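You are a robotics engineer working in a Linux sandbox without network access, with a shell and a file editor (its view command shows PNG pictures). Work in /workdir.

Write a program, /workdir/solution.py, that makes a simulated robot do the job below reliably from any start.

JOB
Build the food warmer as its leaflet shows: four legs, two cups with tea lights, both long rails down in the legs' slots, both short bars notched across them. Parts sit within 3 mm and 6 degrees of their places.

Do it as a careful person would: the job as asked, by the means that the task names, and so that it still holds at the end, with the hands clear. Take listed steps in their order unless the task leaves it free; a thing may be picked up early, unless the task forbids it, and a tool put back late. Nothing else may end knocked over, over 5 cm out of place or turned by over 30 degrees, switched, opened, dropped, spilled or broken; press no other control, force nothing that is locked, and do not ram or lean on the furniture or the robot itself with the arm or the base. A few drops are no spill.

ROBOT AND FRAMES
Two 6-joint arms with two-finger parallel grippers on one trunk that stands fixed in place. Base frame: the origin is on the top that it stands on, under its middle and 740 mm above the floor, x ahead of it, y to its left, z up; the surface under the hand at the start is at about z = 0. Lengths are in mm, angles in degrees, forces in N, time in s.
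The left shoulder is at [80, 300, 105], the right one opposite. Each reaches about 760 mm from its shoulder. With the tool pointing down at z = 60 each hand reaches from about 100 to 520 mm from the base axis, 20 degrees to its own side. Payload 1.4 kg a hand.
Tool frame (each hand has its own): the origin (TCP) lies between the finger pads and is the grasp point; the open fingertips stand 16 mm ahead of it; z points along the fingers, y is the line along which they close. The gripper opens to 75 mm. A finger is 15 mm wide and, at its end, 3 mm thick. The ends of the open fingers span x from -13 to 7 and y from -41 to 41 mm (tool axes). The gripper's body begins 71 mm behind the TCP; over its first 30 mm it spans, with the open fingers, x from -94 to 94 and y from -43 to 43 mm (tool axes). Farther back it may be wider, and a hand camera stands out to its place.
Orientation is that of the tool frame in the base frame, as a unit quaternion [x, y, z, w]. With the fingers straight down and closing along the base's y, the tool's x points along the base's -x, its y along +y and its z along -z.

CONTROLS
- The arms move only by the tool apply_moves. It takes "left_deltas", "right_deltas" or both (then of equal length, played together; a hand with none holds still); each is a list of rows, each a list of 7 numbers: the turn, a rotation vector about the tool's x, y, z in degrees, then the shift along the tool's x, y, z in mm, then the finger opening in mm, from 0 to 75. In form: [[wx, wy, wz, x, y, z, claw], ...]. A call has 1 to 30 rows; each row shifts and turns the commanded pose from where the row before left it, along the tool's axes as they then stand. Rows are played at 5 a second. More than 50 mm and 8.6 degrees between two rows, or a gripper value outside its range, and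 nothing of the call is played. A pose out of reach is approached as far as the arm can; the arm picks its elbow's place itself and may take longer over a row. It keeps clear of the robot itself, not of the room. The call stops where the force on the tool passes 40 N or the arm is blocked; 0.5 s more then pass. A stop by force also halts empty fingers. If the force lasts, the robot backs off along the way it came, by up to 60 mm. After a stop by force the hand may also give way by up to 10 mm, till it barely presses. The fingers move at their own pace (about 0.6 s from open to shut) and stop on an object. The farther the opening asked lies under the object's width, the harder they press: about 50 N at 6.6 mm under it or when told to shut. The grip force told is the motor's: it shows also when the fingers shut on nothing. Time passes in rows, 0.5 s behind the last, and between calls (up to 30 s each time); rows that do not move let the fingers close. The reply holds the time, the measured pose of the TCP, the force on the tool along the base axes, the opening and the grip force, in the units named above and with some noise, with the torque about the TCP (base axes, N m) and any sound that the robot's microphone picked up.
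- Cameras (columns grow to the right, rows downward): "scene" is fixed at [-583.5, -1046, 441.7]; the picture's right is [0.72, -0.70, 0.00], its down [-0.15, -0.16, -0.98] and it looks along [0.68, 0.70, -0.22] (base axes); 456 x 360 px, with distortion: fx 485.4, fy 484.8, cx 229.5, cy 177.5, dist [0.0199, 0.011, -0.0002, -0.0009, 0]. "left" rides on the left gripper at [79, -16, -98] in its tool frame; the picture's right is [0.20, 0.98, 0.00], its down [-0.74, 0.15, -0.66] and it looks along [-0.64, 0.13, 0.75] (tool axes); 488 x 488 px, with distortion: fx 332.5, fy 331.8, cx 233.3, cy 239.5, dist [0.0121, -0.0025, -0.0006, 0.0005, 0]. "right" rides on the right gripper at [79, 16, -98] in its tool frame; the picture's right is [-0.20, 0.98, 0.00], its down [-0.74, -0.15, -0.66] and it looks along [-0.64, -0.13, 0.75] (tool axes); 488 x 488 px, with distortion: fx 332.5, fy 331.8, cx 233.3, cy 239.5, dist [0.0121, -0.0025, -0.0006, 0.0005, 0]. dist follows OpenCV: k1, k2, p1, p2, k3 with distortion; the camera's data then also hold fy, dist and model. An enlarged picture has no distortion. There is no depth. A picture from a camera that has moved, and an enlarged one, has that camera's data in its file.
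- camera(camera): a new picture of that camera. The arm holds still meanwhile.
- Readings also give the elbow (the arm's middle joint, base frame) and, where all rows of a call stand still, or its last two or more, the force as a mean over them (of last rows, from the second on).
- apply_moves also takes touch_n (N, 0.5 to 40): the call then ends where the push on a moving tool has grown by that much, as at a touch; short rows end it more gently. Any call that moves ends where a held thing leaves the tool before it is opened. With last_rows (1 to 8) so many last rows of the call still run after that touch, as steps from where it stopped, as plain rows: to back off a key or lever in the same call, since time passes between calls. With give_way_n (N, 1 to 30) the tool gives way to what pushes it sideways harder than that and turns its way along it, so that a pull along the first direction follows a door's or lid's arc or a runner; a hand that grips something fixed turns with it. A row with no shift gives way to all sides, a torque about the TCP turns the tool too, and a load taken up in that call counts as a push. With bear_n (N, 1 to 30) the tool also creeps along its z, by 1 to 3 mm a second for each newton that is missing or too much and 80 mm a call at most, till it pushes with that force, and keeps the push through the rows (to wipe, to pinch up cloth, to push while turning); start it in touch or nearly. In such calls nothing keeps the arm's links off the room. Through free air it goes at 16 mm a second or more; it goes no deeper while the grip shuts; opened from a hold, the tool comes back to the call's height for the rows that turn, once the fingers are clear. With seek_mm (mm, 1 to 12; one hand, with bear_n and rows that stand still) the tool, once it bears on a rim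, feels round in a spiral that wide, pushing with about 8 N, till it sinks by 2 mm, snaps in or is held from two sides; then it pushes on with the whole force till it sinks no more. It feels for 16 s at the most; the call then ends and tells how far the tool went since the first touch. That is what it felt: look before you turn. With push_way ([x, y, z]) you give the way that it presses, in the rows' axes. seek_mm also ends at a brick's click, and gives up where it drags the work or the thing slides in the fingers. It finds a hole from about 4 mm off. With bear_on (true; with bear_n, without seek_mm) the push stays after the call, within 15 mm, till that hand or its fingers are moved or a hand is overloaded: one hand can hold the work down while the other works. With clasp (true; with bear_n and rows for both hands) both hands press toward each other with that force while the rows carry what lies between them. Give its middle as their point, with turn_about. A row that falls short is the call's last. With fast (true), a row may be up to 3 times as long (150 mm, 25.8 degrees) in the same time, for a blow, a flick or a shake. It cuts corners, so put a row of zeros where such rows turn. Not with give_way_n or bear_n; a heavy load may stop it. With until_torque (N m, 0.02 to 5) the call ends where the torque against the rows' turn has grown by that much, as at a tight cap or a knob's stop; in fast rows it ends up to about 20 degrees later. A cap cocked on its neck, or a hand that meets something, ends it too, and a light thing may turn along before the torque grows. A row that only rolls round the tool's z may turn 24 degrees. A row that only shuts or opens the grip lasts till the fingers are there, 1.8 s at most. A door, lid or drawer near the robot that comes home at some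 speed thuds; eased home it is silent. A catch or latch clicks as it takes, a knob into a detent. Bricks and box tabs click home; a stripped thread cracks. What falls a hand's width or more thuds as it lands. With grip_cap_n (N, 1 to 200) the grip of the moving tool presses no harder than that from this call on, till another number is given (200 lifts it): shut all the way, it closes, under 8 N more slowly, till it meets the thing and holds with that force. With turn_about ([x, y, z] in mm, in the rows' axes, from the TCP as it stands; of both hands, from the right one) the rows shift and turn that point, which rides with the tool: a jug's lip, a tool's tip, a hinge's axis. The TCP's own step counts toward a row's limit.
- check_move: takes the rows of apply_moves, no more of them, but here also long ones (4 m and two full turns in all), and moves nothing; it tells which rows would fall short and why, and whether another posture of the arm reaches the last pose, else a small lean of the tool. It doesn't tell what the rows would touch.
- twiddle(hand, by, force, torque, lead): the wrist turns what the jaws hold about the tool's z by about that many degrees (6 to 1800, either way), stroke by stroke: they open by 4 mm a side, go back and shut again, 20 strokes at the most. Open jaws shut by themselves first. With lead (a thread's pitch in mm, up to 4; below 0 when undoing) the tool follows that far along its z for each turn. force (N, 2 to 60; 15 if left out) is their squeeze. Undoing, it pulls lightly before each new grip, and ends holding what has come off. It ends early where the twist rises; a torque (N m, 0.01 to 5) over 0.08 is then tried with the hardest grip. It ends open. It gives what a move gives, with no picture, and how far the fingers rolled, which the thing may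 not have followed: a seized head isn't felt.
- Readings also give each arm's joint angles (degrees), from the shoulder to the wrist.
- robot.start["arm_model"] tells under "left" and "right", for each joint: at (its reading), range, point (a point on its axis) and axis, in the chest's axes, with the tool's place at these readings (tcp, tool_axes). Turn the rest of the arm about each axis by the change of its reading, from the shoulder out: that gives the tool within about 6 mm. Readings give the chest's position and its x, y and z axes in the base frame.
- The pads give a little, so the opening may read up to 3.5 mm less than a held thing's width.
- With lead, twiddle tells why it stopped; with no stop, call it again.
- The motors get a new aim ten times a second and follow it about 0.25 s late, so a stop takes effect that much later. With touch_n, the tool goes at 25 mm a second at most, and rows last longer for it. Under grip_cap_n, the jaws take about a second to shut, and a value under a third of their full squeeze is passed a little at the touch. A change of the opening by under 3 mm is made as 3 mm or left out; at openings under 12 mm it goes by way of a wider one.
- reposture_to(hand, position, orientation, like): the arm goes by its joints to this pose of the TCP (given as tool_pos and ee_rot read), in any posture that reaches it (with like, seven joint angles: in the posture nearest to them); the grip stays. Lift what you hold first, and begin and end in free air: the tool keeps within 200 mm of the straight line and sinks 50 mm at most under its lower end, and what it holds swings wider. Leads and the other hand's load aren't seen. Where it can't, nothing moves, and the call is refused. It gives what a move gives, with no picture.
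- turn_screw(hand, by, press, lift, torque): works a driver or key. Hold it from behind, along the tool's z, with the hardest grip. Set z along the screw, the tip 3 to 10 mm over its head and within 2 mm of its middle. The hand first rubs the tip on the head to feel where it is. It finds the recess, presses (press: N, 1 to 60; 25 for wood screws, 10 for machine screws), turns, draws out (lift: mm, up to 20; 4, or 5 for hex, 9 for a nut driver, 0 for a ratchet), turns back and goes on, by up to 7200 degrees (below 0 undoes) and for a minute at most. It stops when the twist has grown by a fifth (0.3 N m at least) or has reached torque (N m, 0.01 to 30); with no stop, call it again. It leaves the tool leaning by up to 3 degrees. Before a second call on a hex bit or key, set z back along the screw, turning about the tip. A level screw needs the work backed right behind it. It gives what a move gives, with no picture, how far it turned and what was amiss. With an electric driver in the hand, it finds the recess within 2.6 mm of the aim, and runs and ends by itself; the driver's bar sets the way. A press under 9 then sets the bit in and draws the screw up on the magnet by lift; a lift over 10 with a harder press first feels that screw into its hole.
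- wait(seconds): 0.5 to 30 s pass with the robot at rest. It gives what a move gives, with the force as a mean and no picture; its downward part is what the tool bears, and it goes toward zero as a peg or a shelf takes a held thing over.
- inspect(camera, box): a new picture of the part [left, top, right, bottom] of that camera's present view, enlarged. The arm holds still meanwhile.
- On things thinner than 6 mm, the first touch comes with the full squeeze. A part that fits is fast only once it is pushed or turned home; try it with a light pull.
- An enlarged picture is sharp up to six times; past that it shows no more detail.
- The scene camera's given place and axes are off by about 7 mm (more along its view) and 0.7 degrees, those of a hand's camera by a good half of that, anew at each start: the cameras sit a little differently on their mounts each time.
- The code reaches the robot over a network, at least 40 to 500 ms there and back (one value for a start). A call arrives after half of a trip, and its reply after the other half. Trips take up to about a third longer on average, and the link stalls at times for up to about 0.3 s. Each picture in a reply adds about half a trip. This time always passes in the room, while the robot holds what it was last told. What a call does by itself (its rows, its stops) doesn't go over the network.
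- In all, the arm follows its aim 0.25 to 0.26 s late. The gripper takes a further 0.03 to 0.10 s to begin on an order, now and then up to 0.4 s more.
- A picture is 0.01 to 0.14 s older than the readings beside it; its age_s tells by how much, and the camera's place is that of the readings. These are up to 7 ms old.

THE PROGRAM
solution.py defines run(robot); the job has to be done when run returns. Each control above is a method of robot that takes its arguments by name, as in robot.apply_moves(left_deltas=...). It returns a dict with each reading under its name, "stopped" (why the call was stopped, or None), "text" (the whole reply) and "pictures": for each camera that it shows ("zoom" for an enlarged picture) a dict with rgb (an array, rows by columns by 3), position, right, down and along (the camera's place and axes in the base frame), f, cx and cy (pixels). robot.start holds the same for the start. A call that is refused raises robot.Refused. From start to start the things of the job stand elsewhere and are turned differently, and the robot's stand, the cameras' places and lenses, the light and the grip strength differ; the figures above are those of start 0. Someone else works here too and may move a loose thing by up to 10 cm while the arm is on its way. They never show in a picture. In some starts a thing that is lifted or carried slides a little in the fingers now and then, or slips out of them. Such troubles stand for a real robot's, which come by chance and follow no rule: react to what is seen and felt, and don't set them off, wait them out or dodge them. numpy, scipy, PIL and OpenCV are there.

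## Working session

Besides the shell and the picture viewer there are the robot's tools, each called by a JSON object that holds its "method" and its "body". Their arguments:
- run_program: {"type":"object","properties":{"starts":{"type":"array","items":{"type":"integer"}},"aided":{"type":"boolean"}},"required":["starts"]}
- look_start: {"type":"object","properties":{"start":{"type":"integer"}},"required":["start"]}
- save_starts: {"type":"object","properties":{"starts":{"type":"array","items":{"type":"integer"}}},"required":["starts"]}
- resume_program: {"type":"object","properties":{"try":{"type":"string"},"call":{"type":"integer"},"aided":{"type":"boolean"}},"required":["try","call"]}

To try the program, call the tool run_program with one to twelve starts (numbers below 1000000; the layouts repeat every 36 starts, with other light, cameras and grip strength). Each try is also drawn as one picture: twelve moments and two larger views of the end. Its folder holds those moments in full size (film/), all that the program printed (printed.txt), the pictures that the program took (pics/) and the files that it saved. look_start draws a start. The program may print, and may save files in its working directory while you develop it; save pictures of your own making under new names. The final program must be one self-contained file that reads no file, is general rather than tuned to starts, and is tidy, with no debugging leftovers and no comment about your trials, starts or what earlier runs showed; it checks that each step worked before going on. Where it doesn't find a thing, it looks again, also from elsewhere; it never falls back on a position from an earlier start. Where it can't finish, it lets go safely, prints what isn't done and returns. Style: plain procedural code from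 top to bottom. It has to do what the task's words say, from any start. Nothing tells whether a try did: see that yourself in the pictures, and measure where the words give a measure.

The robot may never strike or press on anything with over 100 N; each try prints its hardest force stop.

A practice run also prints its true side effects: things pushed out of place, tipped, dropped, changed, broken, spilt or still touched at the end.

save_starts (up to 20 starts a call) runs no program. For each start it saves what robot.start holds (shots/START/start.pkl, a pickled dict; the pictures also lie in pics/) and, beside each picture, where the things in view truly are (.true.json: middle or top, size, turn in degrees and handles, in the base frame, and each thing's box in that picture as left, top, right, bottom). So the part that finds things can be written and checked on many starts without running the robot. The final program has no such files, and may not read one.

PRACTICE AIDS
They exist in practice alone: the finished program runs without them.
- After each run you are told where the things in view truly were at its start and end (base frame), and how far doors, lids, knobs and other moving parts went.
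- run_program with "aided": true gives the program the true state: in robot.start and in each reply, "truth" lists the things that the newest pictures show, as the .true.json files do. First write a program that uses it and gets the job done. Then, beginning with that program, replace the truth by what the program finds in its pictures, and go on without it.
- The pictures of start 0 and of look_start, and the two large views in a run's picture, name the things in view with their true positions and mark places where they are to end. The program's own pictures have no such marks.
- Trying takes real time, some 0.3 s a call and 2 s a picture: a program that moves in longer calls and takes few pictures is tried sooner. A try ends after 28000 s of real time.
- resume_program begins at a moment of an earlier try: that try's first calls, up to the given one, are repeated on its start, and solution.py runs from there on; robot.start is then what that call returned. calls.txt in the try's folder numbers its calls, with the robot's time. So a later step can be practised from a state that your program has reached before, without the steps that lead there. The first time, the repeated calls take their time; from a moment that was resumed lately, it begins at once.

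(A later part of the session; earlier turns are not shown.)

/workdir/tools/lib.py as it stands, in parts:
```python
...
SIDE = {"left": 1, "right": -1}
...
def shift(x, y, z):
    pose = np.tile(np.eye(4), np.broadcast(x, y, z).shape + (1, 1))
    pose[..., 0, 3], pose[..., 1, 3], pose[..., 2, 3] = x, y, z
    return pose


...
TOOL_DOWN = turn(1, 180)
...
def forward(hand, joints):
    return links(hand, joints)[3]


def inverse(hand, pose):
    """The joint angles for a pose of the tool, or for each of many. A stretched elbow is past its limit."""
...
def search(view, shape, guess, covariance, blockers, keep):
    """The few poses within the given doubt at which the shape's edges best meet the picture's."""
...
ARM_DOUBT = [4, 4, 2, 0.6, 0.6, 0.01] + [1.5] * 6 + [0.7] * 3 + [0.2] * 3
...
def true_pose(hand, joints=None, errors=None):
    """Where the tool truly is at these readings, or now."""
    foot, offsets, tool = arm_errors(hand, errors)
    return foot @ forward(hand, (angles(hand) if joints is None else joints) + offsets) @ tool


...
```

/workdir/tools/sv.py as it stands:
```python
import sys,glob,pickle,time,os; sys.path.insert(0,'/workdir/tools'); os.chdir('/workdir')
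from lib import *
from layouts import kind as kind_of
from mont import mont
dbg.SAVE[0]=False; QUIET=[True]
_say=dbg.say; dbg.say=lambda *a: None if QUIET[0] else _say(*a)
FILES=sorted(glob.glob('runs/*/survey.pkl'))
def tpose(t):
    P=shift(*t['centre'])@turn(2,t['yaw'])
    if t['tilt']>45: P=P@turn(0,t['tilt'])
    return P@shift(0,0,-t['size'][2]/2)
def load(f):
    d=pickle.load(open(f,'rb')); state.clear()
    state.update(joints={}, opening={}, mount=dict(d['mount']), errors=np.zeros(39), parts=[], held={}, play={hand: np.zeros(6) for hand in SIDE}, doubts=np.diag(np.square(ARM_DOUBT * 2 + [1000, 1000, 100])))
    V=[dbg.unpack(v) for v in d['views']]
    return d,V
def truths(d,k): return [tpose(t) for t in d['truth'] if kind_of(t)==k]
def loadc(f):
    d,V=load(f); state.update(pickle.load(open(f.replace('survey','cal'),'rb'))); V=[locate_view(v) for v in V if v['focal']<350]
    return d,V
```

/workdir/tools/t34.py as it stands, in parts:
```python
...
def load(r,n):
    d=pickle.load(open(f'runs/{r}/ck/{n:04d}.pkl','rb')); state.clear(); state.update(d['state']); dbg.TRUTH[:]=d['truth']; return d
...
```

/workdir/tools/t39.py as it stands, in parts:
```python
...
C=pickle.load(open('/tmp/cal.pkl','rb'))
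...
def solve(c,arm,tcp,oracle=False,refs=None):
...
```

```bash
cd /workdir; cat > tools/t40.py <<'E'
from t39 import *
q0=inverse('left',shift(400,300,120)@TOOL_DOWN); print(q0)
X=[];D=[]
for k,c in C.items():
    x,e,cost=solve(c,[15,15,8,.6,.6,.01]+[1.5]*3+[3]*3+[.7]*3+[.2]*3,0,True)
    for h,xx in zip(SIDE,(x[:18],x[18:36])):
        X.append(xx); D.append([(true_pose(h,q,x)-forward(h,q))[:3,3] for q in (q0,inverse('left',shift(400,300,60)@TOOL_DOWN),inverse('left',shift(350,300,120)@TOOL_DOWN))])
X=np.array(X);D=np.array(D); np.set_printoptions(precision=2)
print('mean',X.mean(0),'\nsd',X.std(0)); print(D.mean(0),D.std(0)); print(np.corrcoef(D[:,0].T,X[:,6:12].T)[:3,3:])
def test(name,arm,tcp,refs=None):
    E=[solve(c,arm,tcp,False,refs) for c in C.values()]
    r=np.array([np.sqrt((e**2).mean(0)) for _,e,_ in E]); print(name,'rms',np.sqrt((r**2).mean(0)),'worst',r.max(0),'max',max(np.abs(e).max() for _,e,_ in E).round(1),'cost',np.mean([c for *_,c in E]).round(1))
test('now',ARM_DOUBT,0)
test('home 2',[15,15,8,.6,.6,.01]+[.5,.7,.6,2.5,2,2.5]+[.7]*3+[.2]*3,2,[q0])
test('home 3',[15,15,8,.6,.6,.01]+[.7,1,1,3,3,3]+[.7]*3+[.2]*3,3,[q0])
E
time python tools/t40.py
```

```text
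[  0.   25.2 -15.1  80.    0.   -0. ]
mean [ 0.07  0.47 -1.25 -0.14 -0.64  0.    0.13  0.53  0.06 -0.16 -0.7  -0.09 -0.82 -0.11 -0.5  -0.01 -0.23  0.01] 
sd [10.31  2.91  2.26  0.26  0.28  0.    0.4   0.31  0.44  2.5   1.45  2.16  0.27  0.32  0.43  0.1   0.08  0.02]
[[ 0.19 -0.71  0.07]
 [ 0.25 -0.86  0.07]
 [ 0.18 -0.82 -0.03]] [[1.48 1.24 0.89]
 [1.62 1.29 0.9 ]
 [1.53 1.36 0.82]]
[[ 0.27  0.31 -0.34 -0.35  0.03  0.01]
 [-0.22 -0.14 -0.08 -0.15  0.39  0.18]
 [ 0.25 -0.2   0.23  0.67 -0.19  0.07]]
now rms [9.36 7.02 2.03] worst [18.1  13.95  3.51] max 25.8 cost 28.4
home 2 rms [1.61 2.31 1.97] worst [3.14 4.74 3.48] max 14.4 cost 26.0
home 3 rms [1.58 2.33 1.96] worst [3.07 4.73 3.49] max 14.4 cost 24.3
real	1m39.972s
user	1m38.705s
sys	0m0.045s
```

```bash
cd /workdir; cat tools/short.py; python - <<'E'
import glob,pickle,re,collections
seen=collections.Counter()
for d in sorted(glob.glob('runs/02*_start*')):
    try: L=pickle.load(open(d+'/log.pkl','rb'))['log']
    except Exception: continue
    for x in L:
        t=x['r']['text']
        if 'out of reach' in t or 'short by' in t:
            l=[s for s in t.split('\n') if 'reach' in s or 'short by' in s]
            k=re.sub(r'[\d.]+','#',' '.join(l)); seen[k]+=1
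            if seen[k]<3: print(d[5:],x['call'],t[:420].replace('\n',' | '),'\n')
E
grep -n "given_up" src/*.py; sed -n '/^def find(/,$p' src/f_find.py
```

```text
import sys,pickle,glob,re,numpy as np
np.set_printoptions(precision=0,suppress=True,linewidth=170)
for d in sys.argv[1:]:
    L=pickle.load(open(f'runs/{d}/log.pkl','rb'))['log']; last=None; n=0
    for e in L:
        t=e['r']['text']
        if e['r'].get('stopped') or 'out of reach' in t:
            m=re.search(r'out of reach[^\n]*',t); s=(e['r'].get('stopped') or m[0])[:150]
            h='left' if 'left' in (e['r'].get('stopped') or t[max(0,m.start()-60):m.end()]) else 'right'
            key=re.sub(r'[\d.]+','',s)
            if key!=last or n<1: print(d,e['call'],h,s,'|q',e['q'][h],'tool',np.array(e['r'][h+'_tool_pos']))
            n=n+1 if key==last else 0; last=key
020_start0 315 time: 486.4 | left_tool_pos: [310.7, 112.9, 186.5] | left_ee_rot: [0.359, 0.917, -0.163, 0.052] | left_wrist_force: [0.3, -0.5, -2.2] | left_ft_torque: [0.04, -0.12, -0.03] | left_opening: 74.8 | left_gripper_force: 0.1 | left_joint angles: [29.1, 11.4, 0.0, 78.2, 81.6, 72.3, -12.4] | left_elbow: [123.1, 264.9, 364.1] | right_tool_pos: [365.3, 9.6, 135.2] | right_ee_rot: [-0.33, 0.936, 0.064, 0.109] | right_wrist_force: [-5.1, -5.0, -2.8] 

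020_start0 319 time: 492.9 | left_tool_pos: [311.3, 113.2, 187.5] | left_ee_rot: [0.359, 0.917, -0.163, 0.054] | left_wrist_force: [-0.1, -0.9, -1.1] | left_ft_torque: [0.0, -0.08, -0.07] | left_opening: 74.8 | left_gripper_force: 0.0 | left_joint angles: [29.0, 11.3, 0.0, 78.1, 81.7, 72.3, -12.4] | left_elbow: [123.1, 264.9, 364.1] | right_tool_pos: [366.1, 5.8, 93.8] | right_ee_rot: [-0.321, 0.938, 0.059, 0.118] | right_wrist_force: [-3.2, -3.6, -2.2] 

020_start0 332 time: 511.4 | left_tool_pos: [310.8, 115.0, 189.8] | left_ee_rot: [0.356, 0.918, -0.163, 0.054] | left_wrist_force: [1.0, -0.1, -2.9] | left_ft_torque: [0.04, -0.09, -0.05] | left_opening: 74.8 | left_gripper_force: 0.0 | left_joint angles: [28.7, 11.1, 0.0, 77.8, 82.1, 72.3, -12.3] | left_elbow: [121.8, 266.1, 364.2] | right_tool_pos: [415.5, 17.6, 92.8] | right_ee_rot: [0.624, 0.748, 0.22, 0.051] | right_wrist_force: [-2.4, -1.0, -0.7] |  

020_start0 343 time: 522.2 | left_tool_pos: [311.0, 114.7, 190.7] | left_ee_rot: [0.357, 0.918, -0.164, 0.056] | left_wrist_force: [1.1, -0.3, -1.3] | left_ft_torque: [0.04, -0.07, -0.04] | left_opening: 74.8 | left_gripper_force: 0.1 | left_joint angles: [28.7, 11.0, 0.0, 77.6, 82.1, 72.2, -12.3] | left_elbow: [121.8, 266.1, 364.2] | right_tool_pos: [423.5, 29.3, 92.6] | right_ee_rot: [0.622, 0.748, 0.225, 0.049] | right_wrist_force: [-2.9, -2.4, -1.5] 

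020_start3 354 time: 525.4 | left_tool_pos: [314.8, -13.7, 52.8] | left_ee_rot: [0.323, 0.941, -0.006, -0.095] | left_wrist_force: [5.0, -6.0, 7.7] | left_ft_torque: [0.03, -0.11, -0.07] | left_opening: 37.0 | left_gripper_force: 15.8 | left_joint angles: [47.6, 54.1, 0.0, 44.9, 90.4, 84.2, 9.2] | left_elbow: [218.0, 126.8, 260.1] | left hand out of reach, approached as far as the arm can: row 1 (row 1: joint 4 at its end (1 is at the shoulder); sho 

020_start3 355 time: 526.4 | left_tool_pos: [314.7, -13.7, 52.8] | left_ee_rot: [0.323, 0.941, -0.006, -0.095] | left_wrist_force: [5.7, -6.3, 7.9] | left_ft_torque: [0.05, -0.09, -0.07] | left_opening: 37.0 | left_gripper_force: 15.1 | left_joint angles: [47.6, 54.0, 0.0, 44.9, 90.4, 84.2, 9.2] | left_elbow: [218.1, 128.0, 260.0] | left hand out of reach, approached as far as the arm can: row 1 (row 1: joint 4 at its end (1 is at the shoulder); sho 

020_start3 505 time: 677.4 | left_tool_pos: [336.4, 4.1, 111.5] | left_ee_rot: [-0.648, 0.753, 0.034, -0.112] | left_wrist_force: [-5.6, 2.8, -3.2] | left_ft_torque: [-0.01, -0.07, -0.04] | left_opening: 37.0 | left_gripper_force: 16.0 | left_joint angles: [36.7, 30.2, 0.0, 71.8, 84.7, 78.3, 117.4] | left_elbow: [183.0, 209.1, 333.0] | left hand out of reach, approached as far as the arm can: row 1 (row 1: joint 4, 6 at its end (1 is at the shoulder 

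020_start3 506 time: 678.5 | left_tool_pos: [337.5, 5.3, 113.6] | left_ee_rot: [-0.65, 0.75, 0.037, -0.116] | left_wrist_force: [-5.9, 3.5, -2.6] | left_ft_torque: [0.01, -0.08, -0.04] | left_opening: 37.0 | left_gripper_force: 15.6 | left_joint angles: [36.4, 30.6, 0.0, 70.7, 85.8, 78.0, 117.4] | left_elbow: [184.1, 208.0, 331.9] | left hand out of reach, approached as far as the arm can: row 1 (row 1: joint 4, 6 at its end (1 is at the shoulder);  

022_start10 590 time: 1005.6 | left_tool_pos: [246.0, 414.5, 328.8] | left_ee_rot: [0.915, -0.158, 0.305, -0.21] | left_wrist_force: [0.6, -0.2, -0.2] | left_ft_torque: [0.05, -0.01, 0.03] | left_opening: 74.6 | left_gripper_force: 0.0 | left_joint angles: [-60.2, -36.1, 0.0, 98.1, 80.3, 66.5, 108.3] | left_elbow: [-7.2, 182.1, 317.9] | right_tool_pos: [180.5, -283.5, 121.2] | right_ee_rot: [0.688, -0.661, -0.096, -0.283] | right_wrist_force: [-0.4, -1.4 

022_start10 599 time: 1027.4 | left_tool_pos: [173.1, -254.7, 50.4] | left_ee_rot: [0.698, 0.649, -0.236, 0.191] | left_wrist_force: [-2.0, 8.9, -0.7] | left_ft_torque: [0.11, 0.06, -0.04] | left_opening: 25.8 | left_gripper_force: 0.1 | left_joint angles: [75.9, 48.6, 0.0, 56.6, 41.6, 77.4, -14.5] | left_elbow: [113.2, 88.9, 280.1] | left hand out of reach, approached as far as the arm can: row 7 (row 7: the arm would meet the other arm; short by 5. 

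024_start11 463 time: 865.3 | left_tool_pos: [81.2, 47.9, 70.8] | left_ee_rot: [0.567, 0.81, -0.087, 0.118] | left_wrist_force: [-1.6, 1.1, 1.9] | left_ft_torque: [0.08, -0.05, 0.06] | left_opening: 26.2 | left_gripper_force: 0.1 | left_joint angles: [85.3, -8.9, 0.0, 124.6, 47.9, 94.0, 14.8] | left_elbow: [58.1, 321.0, 365.9] | left hand out of reach, approached as far as the arm can: row 5 (row 5: the arm would meet the robot's body; short by 3.0 m 

024_start11 516 time: 968.9 | left_tool_pos: [83.1, 41.1, 73.6] | left_ee_rot: [0.559, 0.803, -0.123, 0.164] | left_wrist_force: [-0.8, 0.4, 2.8] | left_ft_torque: [0.11, -0.02, 0.07] | left_opening: 26.0 | left_gripper_force: 0.2 | left_joint angles: [86.0, -13.7, 0.0, 128.9, 41.8, 95.7, 15.1] | left_elbow: [57.1, 342.9, 360.9] | left hand out of reach, approached as far as the arm can: row 5 (row 5: the arm would meet the robot's body; short by 4.0 

024_start13 524 time: 877.5 | left_tool_pos: [245.9, 409.9, 328.3] | left_ee_rot: [0.916, -0.158, 0.307, -0.203] | left_wrist_force: [0.4, -0.3, -0.4] | left_ft_torque: [-0.01, -0.02, -0.02] | left_opening: 75.0 | left_gripper_force: 0.0 | left_joint angles: [-59.8, -36.4, 0.0, 98.1, 81.1, 66.2, 108.7] | left_elbow: [-9.0, 182.0, 317.1] | right_tool_pos: [156.3, -192.3, 83.0] | right_ee_rot: [-0.649, 0.693, 0.224, 0.221] | right_wrist_force: [1.3, -1.7,  

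024_start8 642 time: 1124.8 | left_tool_pos: [123.3, -63.0, 230.0] | left_ee_rot: [0.801, 0.573, -0.027, 0.17] | left_wrist_force: [-0.3, 1.4, 1.1] | left_ft_torque: [0.07, -0.09, -0.02] | left_opening: 75.1 | left_gripper_force: 0.0 | left_joint angles: [86.2, 18.6, 0.0, 58.8, 84.3, 97.5, -23.8] | left_elbow: [66.9, 195.9, 355.0] | left hand out of reach, approached as far as the arm can: row 6 (row 6: the arm would meet the other arm; short by 5.0 

src/d_arm.py:68:                 given_up=[], tried=[], adrift=set(), joints={}, opening={}, errors=np.zeros(39), doubts=np.diag(np.square(ARM_DOUBT * 2 + [0] * 3)))
src/f_find.py:176:            share -= 0.05 * min(sum(other == kind and norm(spot - middle(kind, pose)) < 30 for other, spot in state["given_up"]), 3)
src/i_look.py:173:        state["given_up"].append((part["kind"], middle(part["kind"], part["pose"])))
def find(kind, views, strays):
    """Adds to the list of parts the missing ones of a kind that these views show."""
    candidates, fitted = resting_guesses(kind, views)[:len(PLACES_OF[kind]) + 4], []
    for score, guesses, covariance in candidates + (stray_guesses(kind, views)[:4] if strays else []):
        if is_new(kind, guesses[0]):
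            pose, share = agreed_pose(kind, views, guesses, covariance)
            share -= 0.05 * min(sum(other == kind and norm(spot - middle(kind, pose)) < 30 for other, spot in state["given_up"]), 3)
            dbg.say("candidate", kind, len(guesses), score, middle(kind, guesses[0]), share, dbg.off(kind, pose))  #DBG
            on_base = distance(middle(kind, pose), block(base_pose(), 112, 80, 150)) < 30
            if share > ENOUGH[kind] and -15 < lowest(kind, pose) < (115 if on_base else 35):
                fitted.append((score + 4 * share, pose))
    for _, pose in sorted(fitted, key=lambda result: -result[0]):
        if missing(kind) and is_new(kind, pose):
            state["parts"].append(dict(kind=kind, pose=pose))


def is_new(kind, pose):
    """Whether a part at this pose would be another thing than those that are known."""
    known = [part_block(kind, pose_of(part)) for part in of_kind(kind)] + state["fixtures"]
    return all(distance(middle(kind, pose), other) > 8 for other in known)


def lowest(kind, pose):
    return min(corners[:, 2].min() for corners, _ in placed(SHAPES[kind][1], pose))


def of_kind(kind):
    return [part for part in state["parts"] if part["kind"] == kind]


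def missing(kind):
    return len(PLACES_OF[kind]) - len(of_kind(kind))


def leaflet_blocks(views):
    """Leaflets as obstacles. Each leans back from a long front edge, where the wood ends."""
    paper = [np.roll(from_above(views, (DARK, GREY, WHITE), (z,)), -round(z * 0.35), 0) for z in (0, 60)]
    wood = cv2.dilate(np.roll(from_above(views, (WOOD, SEAM), (0,)), 6, 0), np.ones((13, 1)))
    band = paper[0] * paper[1] * wood
    band[:cell((400, 0))[1]] = 0
    edges = []
    for score, edge_pose in patches(band, 210, 12):
        if score > 0.4 and all(norm(edge_pose[:2, 3] - other[:2, 3]) > 380 for other in edges):
            edges.append(edge_pose @ turn(2, -90))
    return [leaflet_block(edge_pose @ shift(-12, 0, 0)) for edge_pose in edges]


def leaflet_block(edge_pose):
    return block(edge_pose @ turn(1, 35) @ shift(10, 0, 0), 10, 215, 330)
```

```bash
cd /workdir; python - <<'E'
import glob,pickle,re,collections,numpy as np
import sys; sys.path.insert(0,'tools')
from lib import *
np.set_printoptions(precision=1,suppress=True,linewidth=170)
seen=collections.Counter()
for d in sorted(glob.glob('runs/02[2-7]_start*')):
    try: L=pickle.load(open(d+'/log.pkl','rb'))['log']
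    except Exception: continue
    for x in L:
        t=x['r']['text']
        m=re.search(r'(\w+) hand out of reach[^\n]*',t)
        if m:
            k=d+re.sub(r'[\d.]+','#',m[0]); seen[k]+=1
            if seen[k]<2: print(d[5:],x['call'],m[0].replace('out of reach, approached as far as the arm can',''),x['aim'][m[1]]-x['q'][m[1]])
E
```

```text
022_start10 559 right hand : row 16 (row 16: joint 4 at its end (1 is at the shoulder); short by 8.0 mm and 4.0 degrees) [-3.4 -3.2  2.9  2.3  3.6 -8.6]
022_start10 590 right hand : row 5 (row 5: the arm would meet the robot's body; short by 12.0 mm and 4.0 degrees) [-0.6 15.8  5.2 -3.9  0.3 -1. ]
022_start10 599 left hand : row 7 (row 7: the arm would meet the other arm; short by 5.0 mm and 0.0 degrees) [-0.4  2.9 -3.  -1.2  1.3 -0.7]
024_start11 463 left hand : row 5 (row 5: the arm would meet the robot's body; short by 3.0 mm and 0.0 degrees) [ 0.7  3.4  3.5 -7.2 -1.1  1.2]
024_start13 524 right hand : row 3 (row 3: the arm would meet the robot's body; short by 6.0 mm and 1.0 degrees) [ 12.3   3.6   7.7 -16.7  -4.8  14.5]
024_start15 517 left hand : row 6 (row 6: the arm would meet the robot's body; short by 4.0 mm and 0.0 degrees) [ -2.4   5.4   7.5 -13.4   2.8  -2. ]
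024_start2 396 left hand : row 1 (row 1: the arm would meet the robot's body; short by 6.0 mm and 1.0 degrees) [ 0.1  1.6  0.3 -0.8  1.7 -1. ]
024_start4 135 left hand : row 2 (row 2: the arm would meet the robot's body; short by 6.0 mm and 2.0 degrees) [-0.1  0.6  0.7  1.3  0.4  1.1]
024_start4 594 right hand : row 4 (row 4: joint 4 at its end (1 is at the shoulder); short by 11.0 mm and 1.0 degrees) [  0.   -2.7 -12.1   6.5  -0.3  -0. ]
024_start8 642 left hand : row 6 (row 6: the arm would meet the other arm; short by 5.0 mm and 1.0 degrees) [  0.8  -1.7  37.  -32.1  -0.5  -0.4]
026_start15 563 left hand : row 2 (row 2: the arm would meet the robot's body; short by 7.0 mm and 1.0 degrees) [ 1.  -1.7  0.4  3.1 -0.7  1.2]
026_start20 104 left hand : row 4 (row 4: the arm would meet the robot's body; short by 7.0 mm and 0.0 degrees) [ -3.9   3.1   6.9 -10.    1.   -4.7]
026_start22 120 left hand : row 9 (row 9: the arm would meet the robot's body; short by 9.0 mm and 0.0 degrees) [ 0.2  1.   3.  -4.   1.2  0.3]
026_start4 438 right hand : row 11 (row 11: the arm would meet the other arm; short by 8.0 mm and 8.0 degrees) [  3.3  -7.4  11.8 -11.6  -8.9  32.7]
027_start28 741 right hand : row 5 (row 5: the arm would meet the robot's body; short by 3.0 mm and 1.0 degrees) [-0.5 -1.7  1.3  1.4 -2.1  1. ]
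027_start28 742 right hand : row 2 (row 2: joint 4 at its end (1 is at the shoulder); short by 17.0 mm and 7.0 degrees) [  0.  -18.7 -14.5   1.2   0.3  -0.2]
027_start32 117 left hand : row 10 (row 10: the arm would meet the robot's body; short by 10.0 mm and 0.0 degrees) [ -0.9  -1.2  10.2 -10.4  -0.2  -0.9]
```

```bash
cd /workdir; python - <<'E'
import glob,json,collections,pickle
import numpy as np
seen=collections.Counter()
for d in sorted(glob.glob('runs/02[67]_start*')):
    T=pickle.load(open(d+'/surveyed.pkl','rb'))['truth']
    for t in T:
        k=(t['name'],tuple(t['size']),t['centre'][2]); seen[k]+=1
    bars=[t for t in T if 'bar' in t['name'] or 'rail' in t['name']]
    if d[-1] in '38': print(d,[(t['name'],t['centre'],t['yaw']) for t in bars])
for k,n in sorted(seen.items()): print(k,n)
E
```

```text
Traceback (most recent call last):
  File "<stdin>", line 7, in <module>
KeyError: 'size'
```

View /workdir/start0/pics/000_scene.png

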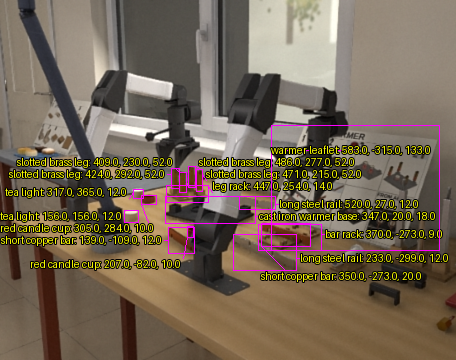

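```bash
cd /workdir; python - <<'E'
import glob,json,collections,pickle
import numpy as np
seen=collections.Counter()
for d in sorted(glob.glob('runs/02[67]_start*')):
    T=pickle.load(open(d+'/surveyed.pkl','rb'))['truth']
    for t in T:
        k=(t['name'],tuple(t.get('size',())),t['centre'][2]); seen[k]+=1
    bars=[t for t in T if 'bar' in t['name'] or 'rail' in t['name']]
    if d[-1] in '3': print(d,[(t['name'][-8:],t['centre'],t['yaw']) for t in bars])
for k,n in sorted(seen.items()):
    if n>1: print(k,n)
print([k[0] for k,n in seen.items() if n==1])
E
```

```text
runs/027_start23 [('eel rail', [154.0, -203.0, 12.0], 105.0), ('pper bar', [449.0, -317.0, 12.0], -97.0), ('eel rail', [402.0, -235.0, 20.0], -90.0), ('pper bar', [322.0, -235.0, 20.0], -90.0), ('bar rack', [342.0, -235.0, 9.0], -90.0)]
runs/027_start33 [('eel rail', [364.0, -181.0, 20.0], -103.0), ('pper bar', [462.0, -129.0, 12.0], -89.0), ('eel rail', [403.0, -190.0, 20.0], -103.0), ('pper bar', [177.0, -100.0, 12.0], -70.0), ('bar rack', [345.0, -176.0, 9.0], -103.0)]
('bar rack', (80.0, 160.0, 18.0), 9.0) 24
('cast iron warmer base', (224.0, 160.0, 35.0), 18.0) 24
('leg rack', (112.0, 112.0, 28.0), 14.0) 24
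('lock pin', (19.0, 16.0, 50.0), 8.0) 26
('long steel rail', (224.0, 6.0, 24.0), 12.0) 22
('long steel rail', (224.0, 6.0, 24.0), 17.0) 2
('long steel rail', (224.0, 6.0, 24.0), 20.0) 24
('nozzle clip', (59.0, 14.0, 28.0), 14.0) 24
('nozzle cradle', (48.0, 79.0, 27.0), 14.0) 24
('plunger handle', (96.0, 22.0, 32.0), 16.0) 8
('red candle cup', (47.0, 47.0, 20.0), 10.0) 48
('round plunger rod', (14.0, 14.0, 127.0), 72.0) 24
('short copper bar', (160.0, 6.0, 24.0), 12.0) 29
('short copper bar', (160.0, 6.0, 24.0), 20.0) 19
('slotted brass leg', (18.0, 18.0, 88.0), 52.0) 96
('square post', (14.0, 14.0, 191.0), 104.0) 48
('steel barrel', (87.0, 87.0, 100.0), 50.0) 2
('stuffer base', (216.0, 132.0, 74.0), 37.0) 3
('tea light', (38.0, 38.0, 24.0), 12.0) 48
('third window handle', (), 537.0) 9
('thumb nut', (30.0, 29.0, 18.0), 9.0) 7
('warmer leaflet', (420.0, 193.0, 265.0), 133.0) 24
('white nozzle', (36.0, 36.0, 92.0), 28.0) 24
['stuffer leaflet']
```

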